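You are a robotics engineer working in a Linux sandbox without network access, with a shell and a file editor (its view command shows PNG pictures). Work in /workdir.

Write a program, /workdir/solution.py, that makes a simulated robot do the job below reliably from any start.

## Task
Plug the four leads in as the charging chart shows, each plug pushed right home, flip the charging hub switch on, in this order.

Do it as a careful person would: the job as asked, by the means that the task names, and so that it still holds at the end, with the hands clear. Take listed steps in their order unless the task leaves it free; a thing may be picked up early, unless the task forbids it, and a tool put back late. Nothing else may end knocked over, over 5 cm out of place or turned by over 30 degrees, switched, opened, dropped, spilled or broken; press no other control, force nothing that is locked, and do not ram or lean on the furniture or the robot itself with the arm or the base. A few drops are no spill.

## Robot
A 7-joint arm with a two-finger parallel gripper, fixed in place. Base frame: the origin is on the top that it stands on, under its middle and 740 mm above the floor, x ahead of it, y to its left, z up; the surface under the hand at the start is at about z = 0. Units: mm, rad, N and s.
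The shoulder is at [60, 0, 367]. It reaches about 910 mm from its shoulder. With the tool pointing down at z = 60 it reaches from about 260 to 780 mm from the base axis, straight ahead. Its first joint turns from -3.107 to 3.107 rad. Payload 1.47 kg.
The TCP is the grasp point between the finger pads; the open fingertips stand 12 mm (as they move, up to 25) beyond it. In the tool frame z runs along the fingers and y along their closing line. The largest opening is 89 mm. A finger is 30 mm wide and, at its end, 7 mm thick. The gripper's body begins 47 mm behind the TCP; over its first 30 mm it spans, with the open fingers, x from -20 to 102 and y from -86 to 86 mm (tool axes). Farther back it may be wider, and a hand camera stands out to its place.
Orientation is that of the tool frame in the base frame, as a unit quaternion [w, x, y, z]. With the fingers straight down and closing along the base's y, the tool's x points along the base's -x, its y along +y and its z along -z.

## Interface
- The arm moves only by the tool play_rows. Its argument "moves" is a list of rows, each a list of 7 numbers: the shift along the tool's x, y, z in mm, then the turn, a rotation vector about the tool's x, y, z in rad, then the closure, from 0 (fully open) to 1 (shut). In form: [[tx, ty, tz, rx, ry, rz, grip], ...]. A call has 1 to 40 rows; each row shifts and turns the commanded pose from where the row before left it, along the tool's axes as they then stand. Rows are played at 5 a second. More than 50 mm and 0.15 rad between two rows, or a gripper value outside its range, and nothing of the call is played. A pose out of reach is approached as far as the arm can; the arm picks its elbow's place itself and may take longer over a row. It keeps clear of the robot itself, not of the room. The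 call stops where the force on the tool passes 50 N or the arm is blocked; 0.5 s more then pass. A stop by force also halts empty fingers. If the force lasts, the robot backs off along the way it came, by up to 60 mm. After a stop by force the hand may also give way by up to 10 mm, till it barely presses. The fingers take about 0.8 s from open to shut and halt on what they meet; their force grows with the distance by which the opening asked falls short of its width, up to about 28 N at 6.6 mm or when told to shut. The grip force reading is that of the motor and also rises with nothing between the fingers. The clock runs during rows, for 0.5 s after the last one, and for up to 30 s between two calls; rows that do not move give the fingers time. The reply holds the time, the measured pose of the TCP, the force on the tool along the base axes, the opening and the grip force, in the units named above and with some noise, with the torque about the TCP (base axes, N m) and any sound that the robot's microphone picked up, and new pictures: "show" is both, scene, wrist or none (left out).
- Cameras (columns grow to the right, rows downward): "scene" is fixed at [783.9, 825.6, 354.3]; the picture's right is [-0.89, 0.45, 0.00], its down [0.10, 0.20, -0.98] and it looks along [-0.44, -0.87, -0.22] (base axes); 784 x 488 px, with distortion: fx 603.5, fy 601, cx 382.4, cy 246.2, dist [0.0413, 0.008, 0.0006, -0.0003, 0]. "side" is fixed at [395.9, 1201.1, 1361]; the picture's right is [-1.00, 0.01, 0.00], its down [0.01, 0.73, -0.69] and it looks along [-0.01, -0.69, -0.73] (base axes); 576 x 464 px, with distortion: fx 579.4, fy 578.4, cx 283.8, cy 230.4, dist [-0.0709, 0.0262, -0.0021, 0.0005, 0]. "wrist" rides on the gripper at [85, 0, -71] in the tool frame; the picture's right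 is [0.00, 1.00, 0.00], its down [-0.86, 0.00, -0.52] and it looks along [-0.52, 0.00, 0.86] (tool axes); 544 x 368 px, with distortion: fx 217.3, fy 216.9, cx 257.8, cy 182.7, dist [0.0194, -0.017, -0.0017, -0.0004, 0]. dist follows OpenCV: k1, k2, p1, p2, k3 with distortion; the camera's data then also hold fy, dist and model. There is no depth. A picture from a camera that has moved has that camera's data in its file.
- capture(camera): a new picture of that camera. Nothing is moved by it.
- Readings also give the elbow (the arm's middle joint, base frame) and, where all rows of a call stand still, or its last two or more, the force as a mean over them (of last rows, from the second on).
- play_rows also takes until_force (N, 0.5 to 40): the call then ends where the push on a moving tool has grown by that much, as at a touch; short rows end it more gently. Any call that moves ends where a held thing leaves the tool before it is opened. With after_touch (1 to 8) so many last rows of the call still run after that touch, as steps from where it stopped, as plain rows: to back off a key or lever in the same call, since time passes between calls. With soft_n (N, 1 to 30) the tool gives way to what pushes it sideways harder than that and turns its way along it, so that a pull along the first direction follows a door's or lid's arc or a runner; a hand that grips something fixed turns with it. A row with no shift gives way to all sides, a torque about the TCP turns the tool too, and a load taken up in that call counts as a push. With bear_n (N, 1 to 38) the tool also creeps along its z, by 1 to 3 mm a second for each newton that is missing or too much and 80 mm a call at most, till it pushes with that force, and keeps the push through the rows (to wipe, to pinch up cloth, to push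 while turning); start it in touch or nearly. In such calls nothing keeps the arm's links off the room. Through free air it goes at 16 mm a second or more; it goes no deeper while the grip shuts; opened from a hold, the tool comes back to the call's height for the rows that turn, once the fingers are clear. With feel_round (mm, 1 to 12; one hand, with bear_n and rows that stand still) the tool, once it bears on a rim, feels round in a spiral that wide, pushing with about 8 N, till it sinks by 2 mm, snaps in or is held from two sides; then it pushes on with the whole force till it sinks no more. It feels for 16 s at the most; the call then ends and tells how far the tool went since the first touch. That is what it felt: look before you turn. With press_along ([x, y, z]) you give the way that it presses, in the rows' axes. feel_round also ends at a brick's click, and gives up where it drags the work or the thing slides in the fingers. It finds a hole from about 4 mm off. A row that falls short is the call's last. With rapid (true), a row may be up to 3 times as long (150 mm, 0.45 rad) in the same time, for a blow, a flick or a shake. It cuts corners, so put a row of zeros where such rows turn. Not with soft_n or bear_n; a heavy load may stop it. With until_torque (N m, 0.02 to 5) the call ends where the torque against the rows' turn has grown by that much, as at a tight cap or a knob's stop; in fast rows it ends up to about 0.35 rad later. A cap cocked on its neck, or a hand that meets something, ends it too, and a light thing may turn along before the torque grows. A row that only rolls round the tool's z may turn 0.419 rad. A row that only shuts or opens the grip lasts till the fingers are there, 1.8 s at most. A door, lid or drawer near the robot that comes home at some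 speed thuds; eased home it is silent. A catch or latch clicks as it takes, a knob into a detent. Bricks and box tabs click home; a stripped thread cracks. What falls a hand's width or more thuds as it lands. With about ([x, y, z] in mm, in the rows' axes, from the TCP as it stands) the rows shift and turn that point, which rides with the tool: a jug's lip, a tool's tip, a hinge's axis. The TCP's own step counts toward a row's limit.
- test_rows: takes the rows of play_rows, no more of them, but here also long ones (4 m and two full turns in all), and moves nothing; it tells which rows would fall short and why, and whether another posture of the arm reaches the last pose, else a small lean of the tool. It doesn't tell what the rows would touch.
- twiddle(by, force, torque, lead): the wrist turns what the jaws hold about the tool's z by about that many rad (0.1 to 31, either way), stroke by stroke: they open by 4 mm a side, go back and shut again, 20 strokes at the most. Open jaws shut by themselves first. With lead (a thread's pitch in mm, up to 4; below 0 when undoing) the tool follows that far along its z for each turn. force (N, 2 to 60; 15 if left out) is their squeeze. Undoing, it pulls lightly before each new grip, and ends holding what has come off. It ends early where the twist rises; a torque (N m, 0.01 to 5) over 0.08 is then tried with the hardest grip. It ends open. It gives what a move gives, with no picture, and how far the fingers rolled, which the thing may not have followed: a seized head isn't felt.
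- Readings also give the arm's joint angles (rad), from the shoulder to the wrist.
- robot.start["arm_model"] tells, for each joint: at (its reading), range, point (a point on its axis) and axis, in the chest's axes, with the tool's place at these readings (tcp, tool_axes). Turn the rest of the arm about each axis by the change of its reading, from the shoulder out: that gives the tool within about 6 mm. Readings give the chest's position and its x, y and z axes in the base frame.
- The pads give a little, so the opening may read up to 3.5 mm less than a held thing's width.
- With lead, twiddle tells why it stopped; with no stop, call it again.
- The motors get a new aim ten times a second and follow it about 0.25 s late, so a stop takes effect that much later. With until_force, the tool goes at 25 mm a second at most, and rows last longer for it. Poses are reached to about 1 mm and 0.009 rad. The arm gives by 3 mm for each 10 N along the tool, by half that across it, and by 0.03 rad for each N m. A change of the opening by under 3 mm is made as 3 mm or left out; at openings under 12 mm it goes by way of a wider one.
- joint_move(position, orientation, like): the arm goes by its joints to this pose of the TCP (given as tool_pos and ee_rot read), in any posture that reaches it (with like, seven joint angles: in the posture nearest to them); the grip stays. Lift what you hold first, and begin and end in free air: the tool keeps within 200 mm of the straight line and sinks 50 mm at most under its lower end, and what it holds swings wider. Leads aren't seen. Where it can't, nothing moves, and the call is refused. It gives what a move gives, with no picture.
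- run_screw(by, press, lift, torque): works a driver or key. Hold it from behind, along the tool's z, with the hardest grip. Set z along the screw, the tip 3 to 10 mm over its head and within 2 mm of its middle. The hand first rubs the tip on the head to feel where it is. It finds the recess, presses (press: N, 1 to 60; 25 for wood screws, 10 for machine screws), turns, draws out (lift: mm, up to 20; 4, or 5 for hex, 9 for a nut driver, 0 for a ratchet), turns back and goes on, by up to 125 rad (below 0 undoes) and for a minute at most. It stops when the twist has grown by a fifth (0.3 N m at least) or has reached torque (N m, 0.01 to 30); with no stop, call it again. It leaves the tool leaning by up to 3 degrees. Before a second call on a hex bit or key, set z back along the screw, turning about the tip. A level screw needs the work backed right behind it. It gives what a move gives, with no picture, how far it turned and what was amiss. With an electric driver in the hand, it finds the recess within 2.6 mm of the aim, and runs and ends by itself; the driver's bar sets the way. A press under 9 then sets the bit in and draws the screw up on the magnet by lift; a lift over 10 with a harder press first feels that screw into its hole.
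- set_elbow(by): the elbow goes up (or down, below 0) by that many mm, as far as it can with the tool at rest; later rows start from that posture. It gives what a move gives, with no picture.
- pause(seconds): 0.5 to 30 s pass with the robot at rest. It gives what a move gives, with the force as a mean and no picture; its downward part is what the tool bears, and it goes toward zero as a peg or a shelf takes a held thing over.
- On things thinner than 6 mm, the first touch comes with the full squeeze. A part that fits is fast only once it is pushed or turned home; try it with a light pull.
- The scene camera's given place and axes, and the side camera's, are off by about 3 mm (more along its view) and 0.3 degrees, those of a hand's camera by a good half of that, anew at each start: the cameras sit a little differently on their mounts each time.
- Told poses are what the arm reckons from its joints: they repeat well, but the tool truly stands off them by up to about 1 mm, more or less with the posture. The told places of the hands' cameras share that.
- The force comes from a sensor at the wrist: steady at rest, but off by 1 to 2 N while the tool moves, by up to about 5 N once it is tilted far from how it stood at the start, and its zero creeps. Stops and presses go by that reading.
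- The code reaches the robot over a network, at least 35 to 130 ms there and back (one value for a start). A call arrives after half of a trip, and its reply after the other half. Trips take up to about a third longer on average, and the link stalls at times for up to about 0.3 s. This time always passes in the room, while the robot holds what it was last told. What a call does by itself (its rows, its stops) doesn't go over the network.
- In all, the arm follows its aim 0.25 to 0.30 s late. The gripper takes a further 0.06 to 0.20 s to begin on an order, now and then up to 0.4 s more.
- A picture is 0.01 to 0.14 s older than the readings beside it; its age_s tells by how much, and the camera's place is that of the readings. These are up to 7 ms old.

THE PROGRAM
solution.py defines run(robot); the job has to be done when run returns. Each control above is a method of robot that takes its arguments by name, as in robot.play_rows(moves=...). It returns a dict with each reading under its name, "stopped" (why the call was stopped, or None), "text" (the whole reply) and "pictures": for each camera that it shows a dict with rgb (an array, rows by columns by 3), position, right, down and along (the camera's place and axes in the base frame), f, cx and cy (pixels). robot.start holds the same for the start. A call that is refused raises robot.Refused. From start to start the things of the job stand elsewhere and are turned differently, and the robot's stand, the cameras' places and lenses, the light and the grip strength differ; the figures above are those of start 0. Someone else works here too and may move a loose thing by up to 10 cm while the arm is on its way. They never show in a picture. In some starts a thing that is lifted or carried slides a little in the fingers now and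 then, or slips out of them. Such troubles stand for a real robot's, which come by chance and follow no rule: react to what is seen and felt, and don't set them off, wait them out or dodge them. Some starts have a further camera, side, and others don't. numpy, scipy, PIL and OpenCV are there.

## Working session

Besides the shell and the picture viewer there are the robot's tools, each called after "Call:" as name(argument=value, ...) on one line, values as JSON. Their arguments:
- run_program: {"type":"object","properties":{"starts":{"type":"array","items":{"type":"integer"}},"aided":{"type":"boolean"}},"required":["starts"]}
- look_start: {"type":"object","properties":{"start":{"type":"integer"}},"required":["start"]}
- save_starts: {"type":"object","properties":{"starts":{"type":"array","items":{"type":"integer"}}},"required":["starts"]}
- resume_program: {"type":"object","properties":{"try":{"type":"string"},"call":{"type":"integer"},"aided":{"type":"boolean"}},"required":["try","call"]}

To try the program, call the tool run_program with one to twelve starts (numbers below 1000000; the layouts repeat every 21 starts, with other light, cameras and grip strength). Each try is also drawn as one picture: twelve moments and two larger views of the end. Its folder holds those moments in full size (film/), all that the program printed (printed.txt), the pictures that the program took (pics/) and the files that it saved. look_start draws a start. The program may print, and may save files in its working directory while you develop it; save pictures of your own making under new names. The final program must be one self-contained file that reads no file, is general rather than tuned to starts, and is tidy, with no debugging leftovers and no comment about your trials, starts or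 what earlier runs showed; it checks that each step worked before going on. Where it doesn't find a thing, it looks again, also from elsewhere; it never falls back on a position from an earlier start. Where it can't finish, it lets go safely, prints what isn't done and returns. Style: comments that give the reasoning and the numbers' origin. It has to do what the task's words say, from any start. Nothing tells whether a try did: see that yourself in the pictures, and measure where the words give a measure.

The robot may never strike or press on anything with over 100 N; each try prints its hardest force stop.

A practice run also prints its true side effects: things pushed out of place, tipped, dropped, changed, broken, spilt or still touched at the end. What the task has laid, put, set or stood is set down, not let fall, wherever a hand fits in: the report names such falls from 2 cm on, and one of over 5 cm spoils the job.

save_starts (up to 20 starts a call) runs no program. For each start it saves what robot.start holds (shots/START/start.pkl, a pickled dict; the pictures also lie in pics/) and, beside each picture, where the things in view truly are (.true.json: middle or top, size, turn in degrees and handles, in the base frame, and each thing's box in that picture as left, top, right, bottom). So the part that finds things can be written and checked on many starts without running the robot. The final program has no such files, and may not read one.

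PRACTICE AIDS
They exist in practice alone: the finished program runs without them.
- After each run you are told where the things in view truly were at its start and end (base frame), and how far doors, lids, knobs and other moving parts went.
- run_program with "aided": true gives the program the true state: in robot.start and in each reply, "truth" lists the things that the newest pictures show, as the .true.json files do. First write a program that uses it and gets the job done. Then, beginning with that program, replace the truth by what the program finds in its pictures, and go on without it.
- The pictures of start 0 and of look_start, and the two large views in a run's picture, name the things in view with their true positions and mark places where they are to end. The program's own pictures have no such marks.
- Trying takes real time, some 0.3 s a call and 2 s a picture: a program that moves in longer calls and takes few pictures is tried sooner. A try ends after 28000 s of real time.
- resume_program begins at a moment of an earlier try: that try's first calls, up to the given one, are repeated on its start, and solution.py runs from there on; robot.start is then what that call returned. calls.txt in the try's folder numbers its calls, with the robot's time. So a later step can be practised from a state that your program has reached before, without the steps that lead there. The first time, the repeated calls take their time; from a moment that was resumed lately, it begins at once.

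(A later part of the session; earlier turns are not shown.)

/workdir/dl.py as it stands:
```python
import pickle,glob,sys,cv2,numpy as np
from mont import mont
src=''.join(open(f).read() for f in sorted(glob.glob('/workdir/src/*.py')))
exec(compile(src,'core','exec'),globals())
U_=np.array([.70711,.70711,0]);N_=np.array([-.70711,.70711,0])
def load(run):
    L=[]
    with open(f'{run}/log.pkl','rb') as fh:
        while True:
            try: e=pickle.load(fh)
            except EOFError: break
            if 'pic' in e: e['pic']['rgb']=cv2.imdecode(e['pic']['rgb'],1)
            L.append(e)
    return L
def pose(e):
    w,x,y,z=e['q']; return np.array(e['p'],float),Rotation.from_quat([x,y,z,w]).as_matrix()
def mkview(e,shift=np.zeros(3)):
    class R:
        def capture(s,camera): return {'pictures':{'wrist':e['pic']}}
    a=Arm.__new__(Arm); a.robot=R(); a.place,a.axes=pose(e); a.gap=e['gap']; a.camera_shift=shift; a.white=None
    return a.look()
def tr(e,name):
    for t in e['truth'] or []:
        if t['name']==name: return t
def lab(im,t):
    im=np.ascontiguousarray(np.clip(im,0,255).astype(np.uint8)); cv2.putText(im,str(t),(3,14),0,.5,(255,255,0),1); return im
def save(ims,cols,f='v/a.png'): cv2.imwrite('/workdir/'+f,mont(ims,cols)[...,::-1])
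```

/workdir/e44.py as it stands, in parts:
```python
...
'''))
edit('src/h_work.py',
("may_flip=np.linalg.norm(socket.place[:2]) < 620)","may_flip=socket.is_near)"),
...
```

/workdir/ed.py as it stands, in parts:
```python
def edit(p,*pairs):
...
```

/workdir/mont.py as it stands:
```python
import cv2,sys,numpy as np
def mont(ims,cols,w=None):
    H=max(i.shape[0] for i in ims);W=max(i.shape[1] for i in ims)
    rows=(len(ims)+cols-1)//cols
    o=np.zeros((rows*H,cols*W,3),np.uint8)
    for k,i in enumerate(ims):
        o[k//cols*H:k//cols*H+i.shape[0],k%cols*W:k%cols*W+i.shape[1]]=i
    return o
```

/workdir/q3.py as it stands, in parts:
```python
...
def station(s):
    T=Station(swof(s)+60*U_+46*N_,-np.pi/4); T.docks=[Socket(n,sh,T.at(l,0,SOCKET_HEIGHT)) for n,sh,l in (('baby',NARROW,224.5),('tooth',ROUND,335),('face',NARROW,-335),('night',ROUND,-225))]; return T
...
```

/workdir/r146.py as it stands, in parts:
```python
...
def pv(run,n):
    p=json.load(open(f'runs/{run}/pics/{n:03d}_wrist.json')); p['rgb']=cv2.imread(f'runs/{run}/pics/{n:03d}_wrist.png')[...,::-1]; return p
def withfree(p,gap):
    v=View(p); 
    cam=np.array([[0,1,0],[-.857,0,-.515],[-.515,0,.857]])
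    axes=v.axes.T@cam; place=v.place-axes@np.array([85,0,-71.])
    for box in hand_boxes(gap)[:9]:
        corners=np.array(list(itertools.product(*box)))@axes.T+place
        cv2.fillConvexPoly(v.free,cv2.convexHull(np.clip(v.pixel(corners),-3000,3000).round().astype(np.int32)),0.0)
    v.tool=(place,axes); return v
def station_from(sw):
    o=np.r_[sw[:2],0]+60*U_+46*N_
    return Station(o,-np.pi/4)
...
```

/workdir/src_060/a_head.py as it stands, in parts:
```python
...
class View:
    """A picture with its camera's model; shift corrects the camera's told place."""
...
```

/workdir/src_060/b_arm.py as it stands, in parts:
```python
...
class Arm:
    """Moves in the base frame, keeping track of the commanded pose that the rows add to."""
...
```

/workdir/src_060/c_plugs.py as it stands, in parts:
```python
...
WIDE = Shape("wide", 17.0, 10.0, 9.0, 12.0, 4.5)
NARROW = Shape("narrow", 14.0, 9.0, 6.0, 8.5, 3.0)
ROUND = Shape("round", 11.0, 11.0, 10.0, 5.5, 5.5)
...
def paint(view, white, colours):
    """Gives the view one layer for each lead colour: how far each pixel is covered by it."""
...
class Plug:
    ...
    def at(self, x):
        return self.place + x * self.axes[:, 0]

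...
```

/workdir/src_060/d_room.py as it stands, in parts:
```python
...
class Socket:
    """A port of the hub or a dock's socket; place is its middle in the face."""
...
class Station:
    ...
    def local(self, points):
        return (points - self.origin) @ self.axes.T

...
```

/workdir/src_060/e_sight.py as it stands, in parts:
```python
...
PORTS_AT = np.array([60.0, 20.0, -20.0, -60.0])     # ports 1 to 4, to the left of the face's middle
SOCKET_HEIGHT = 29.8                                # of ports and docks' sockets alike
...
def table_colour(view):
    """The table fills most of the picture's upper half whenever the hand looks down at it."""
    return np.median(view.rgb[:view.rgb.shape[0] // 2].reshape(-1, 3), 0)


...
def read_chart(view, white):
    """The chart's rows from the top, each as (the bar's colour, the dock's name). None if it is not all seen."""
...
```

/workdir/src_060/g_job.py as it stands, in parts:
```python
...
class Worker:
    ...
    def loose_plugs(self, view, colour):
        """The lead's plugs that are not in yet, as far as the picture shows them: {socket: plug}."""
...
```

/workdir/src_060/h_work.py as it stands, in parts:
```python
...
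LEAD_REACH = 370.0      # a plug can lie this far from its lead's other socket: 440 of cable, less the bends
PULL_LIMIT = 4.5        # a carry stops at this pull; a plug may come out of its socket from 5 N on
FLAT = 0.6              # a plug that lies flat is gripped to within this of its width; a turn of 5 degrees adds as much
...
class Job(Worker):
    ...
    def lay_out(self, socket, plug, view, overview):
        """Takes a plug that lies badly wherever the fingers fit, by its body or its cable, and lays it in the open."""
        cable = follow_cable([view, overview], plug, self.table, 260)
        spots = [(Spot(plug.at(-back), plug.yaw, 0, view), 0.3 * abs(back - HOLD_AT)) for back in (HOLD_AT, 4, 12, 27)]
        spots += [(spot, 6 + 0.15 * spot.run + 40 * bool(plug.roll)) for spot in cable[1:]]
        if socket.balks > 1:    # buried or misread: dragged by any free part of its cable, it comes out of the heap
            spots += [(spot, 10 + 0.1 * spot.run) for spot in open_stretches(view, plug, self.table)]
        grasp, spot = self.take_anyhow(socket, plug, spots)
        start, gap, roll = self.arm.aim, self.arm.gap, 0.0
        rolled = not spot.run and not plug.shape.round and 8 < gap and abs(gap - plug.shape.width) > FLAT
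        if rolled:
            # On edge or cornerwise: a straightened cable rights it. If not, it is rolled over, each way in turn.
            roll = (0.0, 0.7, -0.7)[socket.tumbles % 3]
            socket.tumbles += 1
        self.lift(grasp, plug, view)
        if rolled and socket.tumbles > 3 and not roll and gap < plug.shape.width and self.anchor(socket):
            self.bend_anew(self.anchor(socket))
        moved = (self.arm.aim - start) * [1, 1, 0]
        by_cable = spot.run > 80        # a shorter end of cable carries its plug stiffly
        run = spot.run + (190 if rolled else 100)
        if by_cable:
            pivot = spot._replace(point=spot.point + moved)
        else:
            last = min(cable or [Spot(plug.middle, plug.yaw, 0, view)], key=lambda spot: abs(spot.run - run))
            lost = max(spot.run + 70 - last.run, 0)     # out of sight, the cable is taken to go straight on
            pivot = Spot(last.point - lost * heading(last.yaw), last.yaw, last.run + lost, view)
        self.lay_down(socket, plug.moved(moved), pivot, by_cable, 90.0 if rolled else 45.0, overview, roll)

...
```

View /workdir/v/a.png

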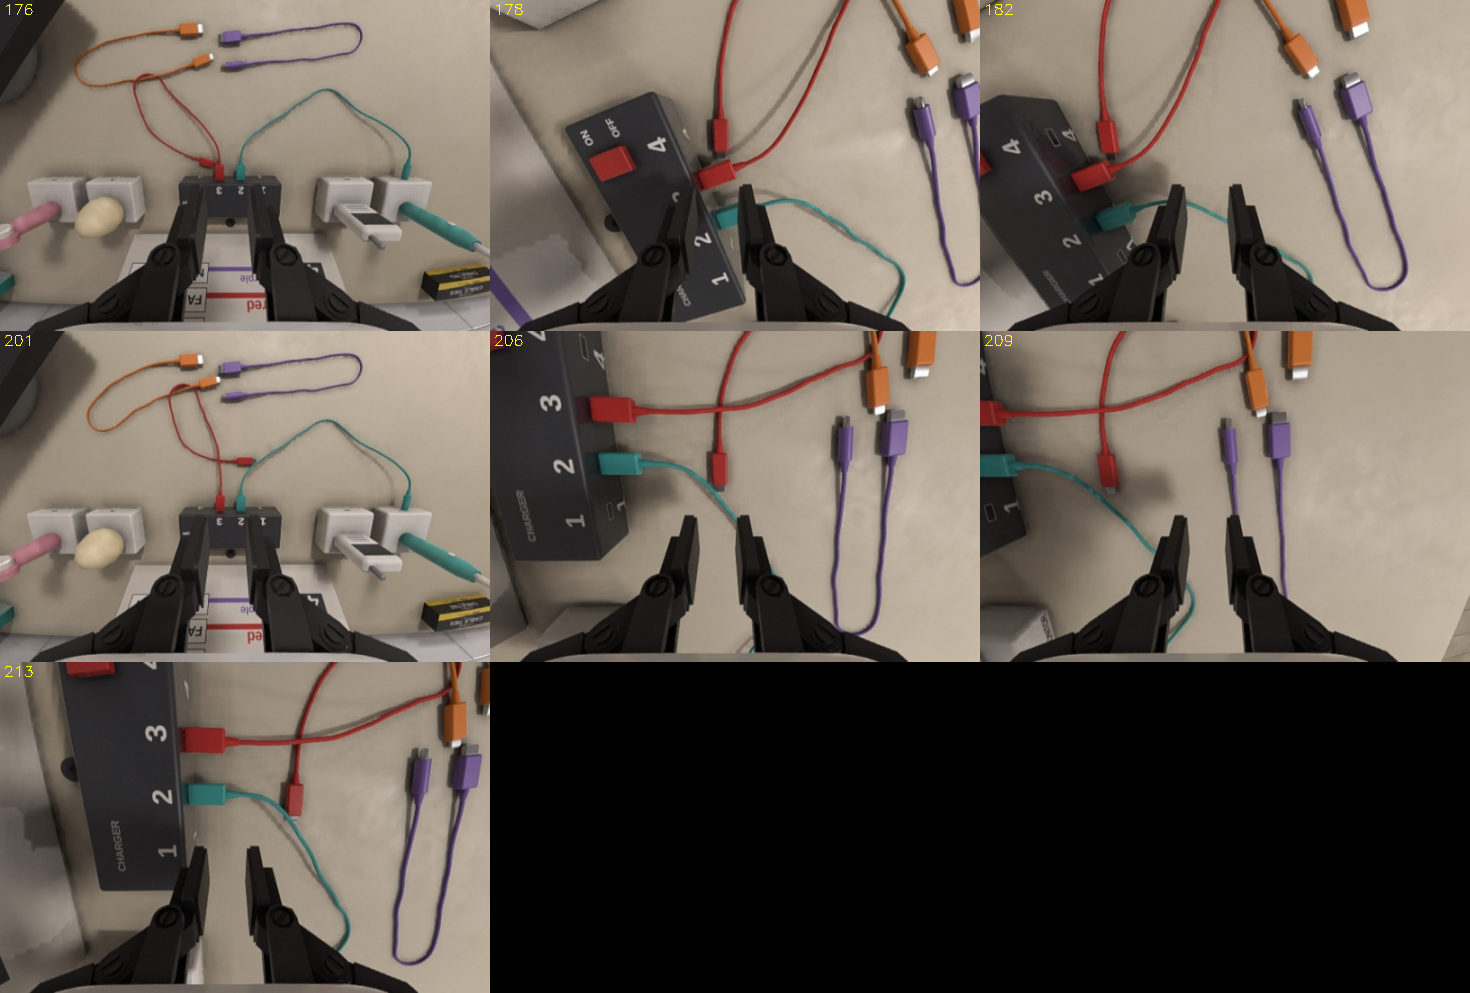

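```bash
cd /workdir; cat src/b_arm.py src/d_room.py; cat mk314.py; cat x24.py; cat dev_job.py; cat build.sh
```

```text
# ---------------------------------------------------------------- the arm

FULL_OPENING = 89.0
FINGER_HALF = 15.0                          # a finger is 30 wide
CAMERA_AT = np.array([85.0, 0.0, -70.0])    # the hand camera's place in the tool frame
SWIVELS = (0.7, 0.4, 1.05)           # elbow swung this far to the right: clear of the shoulder's and wrist's dead points
FOLD = 2.85         # the robot swings its joints only into postures whose elbow is folded less than this
NEUTRAL = np.array([-1.3, 0.6, 1.4, 2.45, -1.0, 0.8, -1.5])     # such a posture, ahead of the base


def finger_reach(gap):
    """How far the fingertips stand beyond the TCP; felt on the table at five openings."""
    return np.interp(gap, [0, 27, 44, 70, 89], [25.6, 25.6, 24.3, 19.5, 13.0])


def hand_boxes(gap):
    """The hand as boxes in the tool frame, measured in side pictures; the fingertips come first."""
    tip, inner = finger_reach(gap), gap / 2
    knuckle = 62 + 24 * gap / FULL_OPENING
    boxes = []
    for x, y, z in (((-15, 15), (inner, inner + 7), (tip - 14, tip)),
                    ((-16, 16), (inner, inner + 14), (tip - 45, tip - 14)),
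                    ((-13, 13), (inner, (inner + knuckle) / 2 + 8), (tip - 58, tip - 42)),
                    ((-13, 13), (min(inner, 20), knuckle), (-65, tip - 58))):
        boxes += [(x, y, z), (x, (-y[1], -y[0]), z)]
    return boxes + [((-28, 28), (-52, 52), (-85, -44)), ((-39, 39), (-56, 56), (-150, -85)),
                    ((-59, -39), (-22, 22), (-117, -80)),       # a box on the body's front
                    ((72, 108), (-16, 16), (-96, -61)),         # the camera
                    ((39, 75), (-7, 7), (-125, -85)),           # its strut
                    ((-42, 42), (-42, 42), (-260, -150))]       # the wrist


class Kinematics:
    """The arm's joints as robot.start describes them."""

    def __init__(self, start):
        model, chest = start["arm_model"], np.array(start["chest position"])
        self.zero, self.limits = np.array(model["at"]), np.array(model["range"])
        self.points = np.array(model["point"]) + chest
        self.axes = np.array([unit(np.array(a)) for a in model["axis"]])
        self.tcp, self.tool = np.array(model["tcp"]) + chest, np.array(model["tool_axes"]).T

    def forward(self, joints):
        """The tool's place and axes, and a point on each joint's axis."""
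        rot, shift, points = np.eye(3), np.zeros(3), []
        for point, axis, angle in zip(self.points, self.axes, joints - self.zero):
            points.append(rot @ point + shift)
            step = turn(axis * angle)
            shift = shift + rot @ (point - step @ point)
            rot = rot @ step
        return rot @ self.tcp + shift, rot @ self.tool, np.array(points)

    @staticmethod
    def swivel(points):
        """How far the elbow is swung to the right about the line from shoulder to wrist."""
        line = unit(points[5] - points[1])
        up = unit(UP - line * line[2])
        elbow = points[3] - points[1]
        return np.arctan2(elbow @ np.cross(line, up), elbow @ up)

    def solve(self, place, axes, swivel, joints=NEUTRAL):
        """Joint angles for a pose, followed out from a known posture; None if it is too far."""
        def miss(joints, goal, goal_axes):
            p, r, points = self.forward(joints)
            return np.r_[p - goal, 200 * turn_between(goal_axes, r), 60 * (self.swivel(points) - swivel)]

        first, first_axes, _ = self.forward(joints)
        spin = turn_between(first_axes, axes)
        for share in (0.33, 0.67, 1.0):
            goal = (first + share * (place - first), first_axes @ turn(share * spin))
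            fit = least_squares(miss, joints, args=goal, max_nfev=15)
            joints = fit.x
        return joints if np.abs(fit.fun[:6]).max() < 1 else None

    def posture(self, place, axes, may_flip=True, swivels=SWIVELS):
        """Joint angles for a pose with room to spare at every joint; None if there are none.

        Where the last joint's range ends, a wrist that is flipped over takes it to the range's middle,
        at the cost of 150 in reach. Failing that, the hand is turned the long way round."""
        spare = np.array([0.07] * 6 + [0.13])
        low, high = self.limits[:, 0] + spare, self.limits[:, 1] - spare
        for swivel in swivels:
            joints = self.solve(place, axes, swivel)
            if joints is None:
                continue
            options = [joints, np.r_[joints[:6], wrap(joints[6])]]
            if may_flip and -4.0 < joints[6] < -2.8:
                flipped = joints * [1, 1, 1, 1, 1, -1, 1] + [0, 0, 0, 0, np.pi, 0, np.pi]
                options.insert(0, self.solve(place, axes, swivel, flipped))
            for joints in options:
                if joints is not None and np.all((joints > low) & (joints < high)):
                    return joints
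        return None

    def nudged(self, joints, place):
        """The posture nearest to the given one that has the TCP at about this place."""
        low, high = self.limits[:, 0] + 0.1, self.limits[:, 1] - 0.1
        high[3] = FOLD
        return least_squares(lambda trial: np.r_[self.forward(trial)[0] - place, 80 * (trial - joints)],
                             np.clip(joints, low, high), bounds=(low, high), max_nfev=12).x


class Arm:
    """Moves in the base frame, keeping track of the commanded pose that the rows add to."""

    def __init__(self, robot):
        self.robot = robot
        self.kinematics = Kinematics(robot.start)
        self.camera_shift = np.zeros(3)     # true less told place of the hand camera, tool frame
        self.opening = FULL_OPENING
        self.sounds = ""
        self.note(robot.start)
        self.aim, self.aim_axes = self.place, self.axes

    def note(self, reply):
        w, x, y, z = reply["ee_rot"]
        self.place = np.array(reply["tool_pos"], float)
        self.axes = Rotation.from_quat([x, y, z, w]).as_matrix()
        self.force = np.array(reply["force"], float)
        self.gap = reply["finger_gap"]
        self.joints = np.array(reply["joint angles"], float)
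        self.stopped = reply["stopped"]
        self.fell_short = "out of reach" in reply["text"]
        self.sounds += " ".join(line for line in reply["text"].splitlines() if line.startswith("heard"))

    def is_at(self, place, axes):
        return np.linalg.norm(self.place - place) < 8 and np.linalg.norm(turn_between(self.axes, axes)) < 0.04

    def heard(self, sound):
        return sound in self.sounds

    def rows(self, poses, step=40.0, spin=0.13, start=None):
        place, axes = start or (self.aim, self.aim_axes)
        closure = float(np.clip(1 - self.opening / FULL_OPENING, 0, 1))
        rows = []
        for goal, goal_axes in poses:
            shift, rotvec = goal - place, turn_between(axes, goal_axes)
            count = int(max(1, np.ceil(np.linalg.norm(shift) / step), np.ceil(np.linalg.norm(rotvec) / spin)))
            for k in range(count):
                now = axes @ turn(rotvec * k / count)
                rows.append([*map(float, now.T @ shift / count), *map(float, rotvec / count), closure])
            place, axes = goal, goal_axes
        return rows

    def play(self, rows, **options):
        """Plays rows; False if the robot stopped early or fell short."""
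        for first in range(0, len(rows), 40):
            part = rows[first:first + 40]
            self.note(self.robot.play_rows(moves=part, **options))
            for row in part:
                self.aim = self.aim + self.aim_axes @ row[:3]
                self.aim_axes = self.aim_axes @ turn(row[3:6])
            off, twist = self.place - self.aim, turn_between(self.aim_axes, self.axes)
            load = np.linalg.norm(self.force)
            # At full stretch the arm gives by 1.5 mm for each newton; farther off than that, it has lost the aim.
            lost = np.linalg.norm(off) > 4 + 1.6 * load or np.linalg.norm(twist) > 0.04 + 0.006 * load
            if self.stopped or self.fell_short or lost:
                self.aim, self.aim_axes = self.place, self.axes
                return False
            if load < 2.5:      # in free air the readings scatter round the robot's aim: follow them slowly
                self.aim, self.aim_axes = self.aim + 0.3 * off, self.aim_axes @ turn(0.3 * twist)
        return True

    def move(self, poses, step=40.0, spin=0.13, **options):
        return self.play(self.rows(poses, step, spin), **options)

    def shift(self, by, step=40.0, **options):
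        return self.move([(self.aim + by, self.aim_axes)], step, **options)

    def touch_down(self, depth):
        """Sinks till the table is felt, at 10 mm a second: a stop comes 0.3 s late, and near its base the arm is stiff."""
        self.shift(-depth * UP, step=2, until_force=2.5)

    def reaches(self, poses):
        """Whether the robot says that it can follow these poses from where it stands."""
        try:
            reply = self.robot.test_rows(moves=self.rows(poses, 400.0, 1.0))
        except self.robot.Refused:
            return False
        self.why = reply["text"]    #D
        return "every row is in reach" in reply["text"]

    def grip(self, opening):
        self.opening = opening
        self.play(self.rows([(self.aim, self.aim_axes)] * 3))

    def take_posture(self, place, axes, joints):
        x, y, z, w = map(float, Rotation.from_matrix(axes).as_quat())
        self.note(self.robot.joint_move(position=[*map(float, place)], orientation=[w, x, y, z],
                                        like=[*map(float, joints)]))
        self.aim, self.aim_axes = self.place, self.axes

    def look(self):
        """A picture from the hand camera, with what the hand hides marked."""
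        picture = self.robot.capture(camera="wrist")["pictures"]["wrist"]
        view = View(picture, self.axes @ self.camera_shift)
        for box in hand_boxes(self.gap)[:9]:
            corners = np.array(list(itertools.product(*box))) @ self.axes.T + self.place
            outline = cv2.convexHull(np.clip(view.pixel(corners), -3000, 3000).round().astype(np.int32))
            cv2.fillConvexPoly(view.free, outline, 0.0)
        view.tool = (self.place, self.axes)
        return view


# ---------------------------------------------------------------- the station and what stands round it

class Socket:
    """A port of the hub or a dock's socket; place is its middle in the face."""

    def __init__(self, name, shape, place):
        self.name, self.shape, self.place = name, shape, place
        self.label = self.seen_from = None      # a dock's name as a picture, and the camera's place for it
        self.colour = None      # the lead that the chart assigns to it
        self.filled = self.home = False         # a plug sticks in it; that plug is right home
        self.latched = False    # that plug has been heard to snap in, or has withstood a pull
        self.askew = False      # a tug on its cable has turned that plug in the socket
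        self.aside = 0.0        # how far left of the measured place that plug went in
        self.way = []           # poses of the tool that lead from where that plug was lifted to where it sits
        self.posture = None     # the joint angles at the first of them
        self.failures = 0       # vain attempts at its plug
        self.balks = 0          # those since the plug was last laid down
        self.pushes = 0         # pushes that it got from behind
        self.jams = 0           # times that it jammed on the way in
        self.squarings = 0      # times that it was squared up in the socket
        self.tumbles = 0        # times that it was found on edge or cornerwise
        self.drawn = 0          # times that it was drawn from under another lead
        self.tried = []         # where it was taken to be laid out

    @property
    def is_near(self):
        """Whether the arm gets here with its wrist flipped over, which then reaches 640."""
        return np.linalg.norm(self.place[:2]) < 620

    @property
    def is_cramped(self):
        """Whether the camera comes close to the robot's foot while the hand is at this socket."""
        return bool(np.linalg.norm(self.place[:2]) < 330)


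class Station:
    """The row of hub and docks. Its axes: left as one faces the sockets, outward, up."""

    def __init__(self, origin, yaw):
        self.origin, self.yaw = origin, yaw     # the foot of the hub's face; the way that plugs go in
        self.inward, self.left = heading(yaw), heading(yaw + np.pi / 2)
        self.axes = np.array([self.left, -self.inward, UP])
        self.ports, self.docks = [], []

    @property
    def sockets(self):
        return self.ports + self.docks

    def at(self, left, out, up):
        return self.origin + np.array([left, out, up]) @ self.axes

    def local(self, points):
        return (points - self.origin) @ self.axes.T

    def obstacles(self):
        """Boxes in the station's axes, measured in pictures and rounded up."""
        boxes = [((-94, -66, 0), (94, 0, 51)), ((-76, -62, 0), (-44, -30, 63)),     # the hub; its switch
                 ((-500, -400, 0), (500, -110, 275))]                               # the chart
        docks = [self.local(dock.place)[0] for dock in self.docks]
        for low, high in [(left - 43, left + 43) for left in docks] or [(-500, -150), (150, 500)]:
            boxes += [((low, -110, 0), (high, 0, 47)),                                          # a dock
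                      ((low, -110, 0), (high, -16, 124)), ((low, -110, 0), (high, -30, 240))]   # its device
        for socket in self.sockets:
            if socket.filled:
                left, _, up = self.local(socket.place)
                boxes.append(((left - 9, 0, 0), (left + 9, BODY + 12, up + 6)))
        return np.array(boxes, float)

    def clearance(self, poses, gap, held=None):
        """The least room between the hand, at any of these poses, and what stands on the table."""
        hand = np.concatenate([box_points(*box) for box in hand_boxes(gap)] + ([] if held is None else [held]))
        points = np.concatenate([hand @ axes.T + place for place, axes in poses])
        plate = box_distance(points, np.array([-300, -140, 0]), np.array([140, 210, 105]))  # the robot's own foot
        column = np.hypot(points[:, 0], points[:, 1]) - 100
        local = self.local(points)
        local = local[local[:, 1] < 120]
        near = [box_distance(local, low, high).min(initial=np.inf) for low, high in self.obstacles()]
        return min(plate.min(), column.min(), *near)


def along_path(start, poses, spacing=25.0):
    """The poses that rows pass through on their way."""
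    passed, (place, axes) = [], start
    for goal, goal_axes in poses:
        spin = turn_between(axes, goal_axes)
        count = int(1 + (np.linalg.norm(goal - place) + 120 * np.linalg.norm(spin)) / spacing)
        passed += [(place + k / count * (goal - place), axes @ turn(k / count * spin)) for k in range(1, count + 1)]
        place, axes = goal, goal_axes
    return passed
# usage: mk314.py RUNDIR filled(names) out.py [extra code file]
from r146 import *
import pickle,types,sys
run=sys.argv[1]
S=pickle.load(open('shots/320/start.pkl','rb')); a=Arm(types.SimpleNamespace(start=S)); v0=View(S['pictures']['wrist'])
CAM=v0.axes@a.axes; OFF=a.axes.T@(v0.place-a.place)
v=View(pv(run,1)); ax=v.axes.T@CAM
sh=camera_shift(v,types.SimpleNamespace(gap=88.8,axes=ax,place=v.place-ax@OFF)); white=table_colour(v)
ns=sorted(int(f.split('/')[-1].split('_')[0]) for f in glob.glob(f'runs/{run}/pics/*_wrist.png'))
for n in ns[:7]:
    rows=read_chart(withfree(pv(run,n),89),white)
    if rows: break
s=open('x18.py').read(); head=s[:s.index('def run(robot):')]
open(sys.argv[3],'w').write(head+f'''
def run(robot):
  try:
    j=resumed(robot); a=j.arm; T=j.station; np.random.seed(1)
    a.camera_shift=np.array({sh.tolist()}); j.white=np.array({white.tolist()},np.float32); j.colours={[complex(c) for c,_ in rows]}
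    for s in T.sockets:
        if s.name in {sys.argv[2].split(',')}: s.filled=s.home=s.latched=True
    ok=j.plug_all() and j.switch_on(); j.withdraw(); print(ok,[s.name for s in T.sockets if not s.home])
  except Exception:
    import traceback; print(traceback.format_exc()[-900:])
''')
ATTEMPTS=1
_np=Job.next_plug
Job.next_plug=lambda s,last:_np(s,last or s.station.ports[2])
NAMES=['orange','teal','red','purple']
COL=[.85*np.exp(1j*np.radians(25)),.67*np.exp(1j*np.radians(-173.6)),1.05*np.exp(1j*np.radians(-.6)),.51*np.exp(1j*np.radians(-107))]
def tplug(t):
    sh={'wide':WIDE,'narrow':NARROW,'round':ROUND}[t['name'].split()[1]]; yaw=np.radians(t['yaw']+90)
    return Plug(NAMES.index(t['name'].split()[0]),sh,np.array(t['centre'],float)+({'wide':15.5,'narrow':17,'round':15}[sh.name]-15)*heading(yaw),yaw)
class Dev(Job):
    def log(s,*w):
        r=s.arm.robot; o=[]
        for x in w:
            if isinstance(x,Plug):
                t=r.truth.get(f'{NAMES[x.colour]} {x.shape.name} plug'); 
                x=f"<{NAMES[x.colour]} {x.shape.name} {s.station.local(x.middle)[:2].round()} yaw {np.degrees(wrap(x.yaw)):.0f} mis {x.misfit:.2f}"+(f" roll {np.degrees(x.roll):.0f} dip {np.degrees(x.dip):.0f} up {x.middle[2]-x.shape.rest(x.roll,x.dip):.1f}" if x.roll or x.dip else '')+(f" | err {((x.place-tplug(t).place)@x.axes).round(1)} tilt {t['tilt']} z {t['foot_top_z']}>" if t else '>')
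            elif isinstance(x,np.ndarray): x=str(x.astype(float).round(2 if np.abs(np.nan_to_num(x)).max()<4 else 1).tolist()).replace(",","")
            elif isinstance(x,float): x=round(float(x),2)
            elif isinstance(x,str) and x.startswith('Traceback') and 'Trouble: ' in x.splitlines()[-1]: x=x.splitlines()[-1].split('Trouble: ')[1]
            elif isinstance(x,str) and x.startswith('stopped'): x='STOP '+x[15:40]
            o.append(str(x))
        with open('dev.txt','a') as f: f.write(f"{r.n:4d} {r.last['time_s']:6.1f} "+' '.join(o)+'\n')
    def look(s):
        import sys; f=sys._getframe(1)
        while f.f_code.co_name.startswith('look') or f.f_code.co_name[0]=='<': f=f.f_back
        n=f.f_code.co_name; tag=dict(examine='top',measure='side',pick_up='hover',check_hold='lifted',find_chart='chart',find_hub='hub',find_docks='docks',underpass='cross',rocker_shown='switch',run='end').get(n,n)
        r=s.arm.robot; r.tag=tag; r.extra=dict(shift=s.arm.camera_shift,held=(lambda h:h and (h.colour,h.shape.name,h.place,h.axes))(getattr(s,'held',None)))
        v=Job.look(s); s.log('pic',r.k-1,tag)
        if tag in('lifted','ready'):
            h=s.held; t=r.truth.get(f'{NAMES[h.colour]} {h.shape.name} plug')
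            if t: A=s.arm.axes@h.axes; s.log('true',(np.array(t['centre'])-h.front(s.arm))@A+[{'wide':15.5,'narrow':17,'round':15}[h.shape.name],0,0],90-t['tilt'],'UPSIDE' if not h.shape.round and heading(np.radians(t['yaw']+90))@A[:,0]<0 else '')
        return v
ATTEMPTS=40
def run(robot):
    r=Rec(robot); j=Dev(r); a=j.arm; ok=None; np.random.seed(1)
    try:
        j.learn_station(); st=j.station
        if 'charging hub switch' in r.truth:
            sw=np.array(r.truth['charging hub switch']['centre'],float); sw[2]=0; T=Station(sw+60*U_+46*N_,-np.pi/4)
            j.log('station',np.degrees(st.yaw),*[T.local(s.place) for s in st.sockets[::3]+st.docks],[d.shape.name for d in st.docks])
        for s,n in zip(st.sockets,'port1 port2 port3 port4 baby tooth face night'.split()): s.name=n
        ok=j.plug_all() and j.switch_on(); j.withdraw(); j.look_at_row(0,120,390,-.3)
        print(ok,[s.name for s in st.sockets if not s.home],sum(s.failures for s in st.sockets))
    except Exception:
        import traceback; j.log(traceback.format_exc()); print('CRASH')
#!/bin/sh
# dev build: sh build.sh dev_job.py ; final: sh build.sh
cd /workdir
if [ -n "$1" ]; then cat src/*.py dev_rec.py "$@" > solution.py; else cat src/*.py | grep -vE '^ *self\.log\(|#D$' > solution.py; fi
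python3 -m py_compile solution.py
```

```bash
cd /workdir; cat r146.py | head -30; sed -n '/def resumed/,/def run/p' x18.py; python3 - <<'E'
import glob,json
for run in ('057_start314',):
    fs={int(f.split('/')[-1].split('_')[0]):f for f in glob.glob(f'runs/{run}/pics/*_wrist.json')}
    print([(n,round(json.load(open(fs[n]))['position'][2])) for n in sorted(fs) if 120<n<215])
E
```

```text
from dl import *
import json
def pv(run,n):
    p=json.load(open(f'runs/{run}/pics/{n:03d}_wrist.json')); p['rgb']=cv2.imread(f'runs/{run}/pics/{n:03d}_wrist.png')[...,::-1]; return p
def withfree(p,gap):
    v=View(p); 
    cam=np.array([[0,1,0],[-.857,0,-.515],[-.515,0,.857]])
    axes=v.axes.T@cam; place=v.place-axes@np.array([85,0,-71.])
    for box in hand_boxes(gap)[:9]:
        corners=np.array(list(itertools.product(*box)))@axes.T+place
        cv2.fillConvexPoly(v.free,cv2.convexHull(np.clip(v.pixel(corners),-3000,3000).round().astype(np.int32)),0.0)
    v.tool=(place,axes); return v
def station_from(sw):
    o=np.r_[sw[:2],0]+60*U_+46*N_
    return Station(o,-np.pi/4)
if __name__=='__main__':
    run='045_start146'
    fs=sorted(glob.glob(f'runs/{run}/pics/*_wrist.png')); ns=[int(f.split('/')[-1][:3]) for f in fs]
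    white=table_colour(View(pv(run,ns[0])))
    for n in ns[:6]:
        rows=read_chart(withfree(pv(run,n),89),white)
        if rows: break
    colours=[c for c,_ in rows]
    st=station_from(np.array([486,65.]))
    w=Worker.__new__(Worker); w.station=st; w.log=lambda *a: print(*a)
    v=withfree(pv(run,787),23); paint(v,white,colours)
    s=Socket('face',NARROW,st.at(-335,0,29.8)); s.colour=2
    print(v.pixel(s.place)); print(w.stands_out(s,v))
def resumed(robot):
    r=Rec(robot); st=dict(robot.start); st.setdefault('arm_model',RES['model']); st.setdefault('chest position',RES['chest']); r.start=st
    j=Dev.__new__(Dev); j.arm=Arm(r); a=j.arm; j.white=np.array(RES['white'],np.float32); j.colours=COL; j.touches=[0.0]
    a.opening=a.gap
    T=j.station=Station(np.array([487,65.,0])+60*U_+46*N_,-np.pi/4)
    T.ports=[Socket(f'port{k+1}',WIDE,T.at(l,0,SOCKET_HEIGHT)) for k,l in enumerate(PORTS_AT)]
    T.docks=[Socket(n,sh,T.at(l,o,SOCKET_HEIGHT)) for n,sh,l,o in (('baby',NARROW,224.5,0),('tooth',ROUND,335,0),('face',NARROW,-336.9,1),('night',ROUND,-225,0))]
    for k,s in enumerate(T.sockets): s.colour=k%4
    return j
def run(robot):
[(126, 390), (129, 190), (132, 189), (135, 189), (138, 144), (149, 134), (153, 110), (168, 389), (170, 389), (173, 390), (175, 390), (177, 189), (180, 189), (200, 390), (204, 190), (208, 190), (212, 190)]
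```

```bash
cd /workdir; cat dl.py; cat > off20.py <<'E'
from r146 import *
import pickle,types,sys
S=pickle.load(open('shots/320/start.pkl','rb'))
def setup(run,sw,filled):
    j=Job.__new__(Job); j.arm=Arm(types.SimpleNamespace(start=S)); j.touches=[0.0]; j.log=lambda *a: print('  ',*a)
    j.white=table_colour(View(pv(run,1)))
    ns=sorted(int(f.split('/')[-1].split('_')[0]) for f in glob.glob(f'runs/{run}/pics/*_wrist.png'))
    for n in ns[:7]:
        rows=read_chart(withfree(pv(run,n),89),j.white)
        if rows: break
    j.colours=[c for c,_ in rows]
    T=j.station=station_from(np.array(sw,float))
    T.ports=[Socket(f'port{k+1}',WIDE,T.at(l,0,SOCKET_HEIGHT)) for k,l in enumerate(PORTS_AT)]
    T.docks=[Socket(n,sh,T.at(l,0,SOCKET_HEIGHT)) for n,sh,l in (('baby',NARROW,225),('tooth',ROUND,335),('face',NARROW,-335),('night',ROUND,-225))]
    for k,s in enumerate(T.sockets): s.colour=k%4; s.filled=s.home=s.name in filled
    return j
def vw(j,run,n,gap=26):
    v=withfree(pv(run,n),gap); paint(v,j.white,j.colours); return v
if __name__=='__main__':
  for run,no,nt in (('060_start335',176,178),('057_start314',175,177)):
    j=setup(run,(486.5,65),('port2','tooth','port3')); T=j.station; a=j.arm
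    ov,v=vw(j,run,no),vw(j,run,nt); s=T.docks[2]
    plug=j.loose_plugs(v,2)[s]; print(run,T.local(plug.middle).round(),np.degrees(plug.yaw).round(),plug.misfit)
    def travel(place,axes,**k): a.aim=a.place=place; a.aim_axes=a.axes=axes
    def lower(g,so): a.aim=a.place=g.place; a.aim_axes=a.axes=g.axes; a.gap=g.width
    def move(poses,*x,**k): a.aim,a.aim_axes=poses[-1]; a.place,a.axes=poses[-1]; return True
    j.travel=travel; j.lower_fingers=lower; a.grip=lambda o: setattr(a,'opening',o); a.move=move; a.reaches=lambda p:True
    j.lower_and_let_go=lambda *x:None
    op=j.open_places
    def op2(*x):
        r=op(*x)
        for shift,spin,g in r[:6]: print('     opt',(T.axes@shift).round(),round(spin,2),T.local(g.point).round(),round(np.degrees(g.yaw)))
        return r
    j.open_places=op2
    j.lay_out(s,plug,v,ov)
E
python3 off20.py
```

```text
import pickle,glob,sys,cv2,numpy as np
from mont import mont
src=''.join(open(f).read() for f in sorted(glob.glob('/workdir/src/*.py')))
exec(compile(src,'core','exec'),globals())
U_=np.array([.70711,.70711,0]);N_=np.array([-.70711,.70711,0])
def load(run):
    L=[]
    with open(f'{run}/log.pkl','rb') as fh:
        while True:
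            try: e=pickle.load(fh)
            except EOFError: break
            if 'pic' in e: e['pic']['rgb']=cv2.imdecode(e['pic']['rgb'],1)
            L.append(e)
    return L
def pose(e):
    w,x,y,z=e['q']; return np.array(e['p'],float),Rotation.from_quat([x,y,z,w]).as_matrix()
def mkview(e,shift=np.zeros(3)):
    class R:
        def capture(s,camera): return {'pictures':{'wrist':e['pic']}}
    a=Arm.__new__(Arm); a.robot=R(); a.place,a.axes=pose(e); a.gap=e['gap']; a.camera_shift=shift; a.white=None
    return a.look()
def tr(e,name):
    for t in e['truth'] or []:
        if t['name']==name: return t
def lab(im,t):
    im=np.ascontiguousarray(np.clip(im,0,255).astype(np.uint8)); cv2.putText(im,str(t),(3,14),0,.5,(255,255,0),1); return im
def save(ims,cols,f='v/a.png'): cv2.imwrite('/workdir/'+f,mont(ims,cols)[...,::-1])
060_start335 [-48.  25.   4.] 25.0 0.05382667472312284
   lay out 13.95 4 68.00080349599577
   gap 4.0
     opt [ 50. 120.   0.] 0.55 [ -4. 144.   4.] 57
     opt [36. 88.  0.] 0.36 [-18. 113.   4.] 46
     opt [  0. 130.   0.] 0.7 [-54. 153.   4.] 66
     opt [27. 65.  0.] 0.21 [-27.  91.   4.] 37
     opt [124. 124.   0.] 0.5 [ 70. 148.   4.] 54
     opt [117. 282.   0.] 1.03 [ 64. 303.   4.] 85
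   lay down [ 49.74884621 120.10433923   0.        ] 0.5464453089775987 0.0 153
057_start314 [-45.  31.   4.] 26.0 0.03302228928996607
   lay out 11.069272 14 26.99999999999998
   gap 14.0
     opt [36. 88.  0.] 0.66 [-14. 116.   4.] 64
     opt [ 50. 120.   0.] 0.82 [ -0. 148.   4.] 73
     opt [67. 67.  0.] 0.47 [17. 97.  4.] 53
     opt [92. 92.  0.] 0.58 [ 41. 121.   4.] 60
     opt [  0. 130.   0.] 1.08 [-49. 156.   4.] 88
     opt [27. 65.  0.] 0.5 [-24.  94.   4.] 55
   lay down [36.35492607 87.76855559  0.        ] 0.6554080411959329 0.0 103
```

```bash
cd /workdir; python3 - <<'E'
from ed import edit
edit('src/h_work.py',
('''        spots += [(spot, 6 + 0.15 * spot.run + 40 * bool(plug.roll)) for spot in cable[1:]]
''','''        # A plug droops from a short end of cable. Carried so, it would slide in under the raised cable of a seated one.
        hemmed = any(s.filled and np.linalg.norm(plug.middle - s.place + 40 * self.station.inward) < 90
                     for s in self.station.sockets)
        spots += [(spot, 6 + 0.15 * spot.run + 40 * bool(plug.roll) + 25 * (hemmed and spot.run <= STIFF_END))
                  for spot in cable[1:]]
'''),
('''        by_cable = spot.run > 80        # a shorter end of cable carries its plug stiffly
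''','''        by_cable = spot.run > STIFF_END
'''),
('''PULL_LIMIT = 4.5 ''','''STIFF_END = 80.0        # held by no more cable than this, a plug is carried along; by more, it trails
PULL_LIMIT = 4.5 '''))
E
python3 off20.py
```

```text
060_start335 [-48.  25.   4.] 25.0 0.05382667472312284
   lay out 18.746984 4 97.62520456274697
   gap 4.0
     opt [-36.  88.   0.] -0.25 [-108.   90.    2.] -3
     opt [-50. 120.   0.] -0.31 [-124.  120.    2.] -6
     opt [ 0. 95.  0.] -0.46 [-84.  88.   2.] -15
     opt [ 67. 162.   0.] -0.95 [-53. 144.   2.] -43
     opt [-67.  67.   0.] -0.04 [-128.   82.    2.] 10
     opt [124. 124.   0.] -1.29 [-22. 110.   2.] -62
   lay down [-36.35492607  87.76855559   0.        ] -0.24929963074353845 0.0 83
057_start314 [-45.  31.   4.] 26.0 0.03302228928996607
   lay out 11.069272 14 26.99999999999998
   gap 14.0
     opt [36. 88.  0.] 0.66 [-14. 116.   4.] 64
     opt [ 50. 120.   0.] 0.82 [ -0. 148.   4.] 73
     opt [67. 67.  0.] 0.47 [17. 97.  4.] 53
     opt [92. 92.  0.] 0.58 [ 41. 121.   4.] 60
     opt [  0. 130.   0.] 1.08 [-49. 156.   4.] 88
     opt [27. 65.  0.] 0.5 [-24.  94.   4.] 55
   lay down [36.35492607 87.76855559  0.        ] 0.6554080411959329 0.0 103
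```

```bash
cd /workdir; echo "ATTEMPTS=26" > x25.py; sh build.sh dev_job.py x25.py
```

```text
(no output)
```

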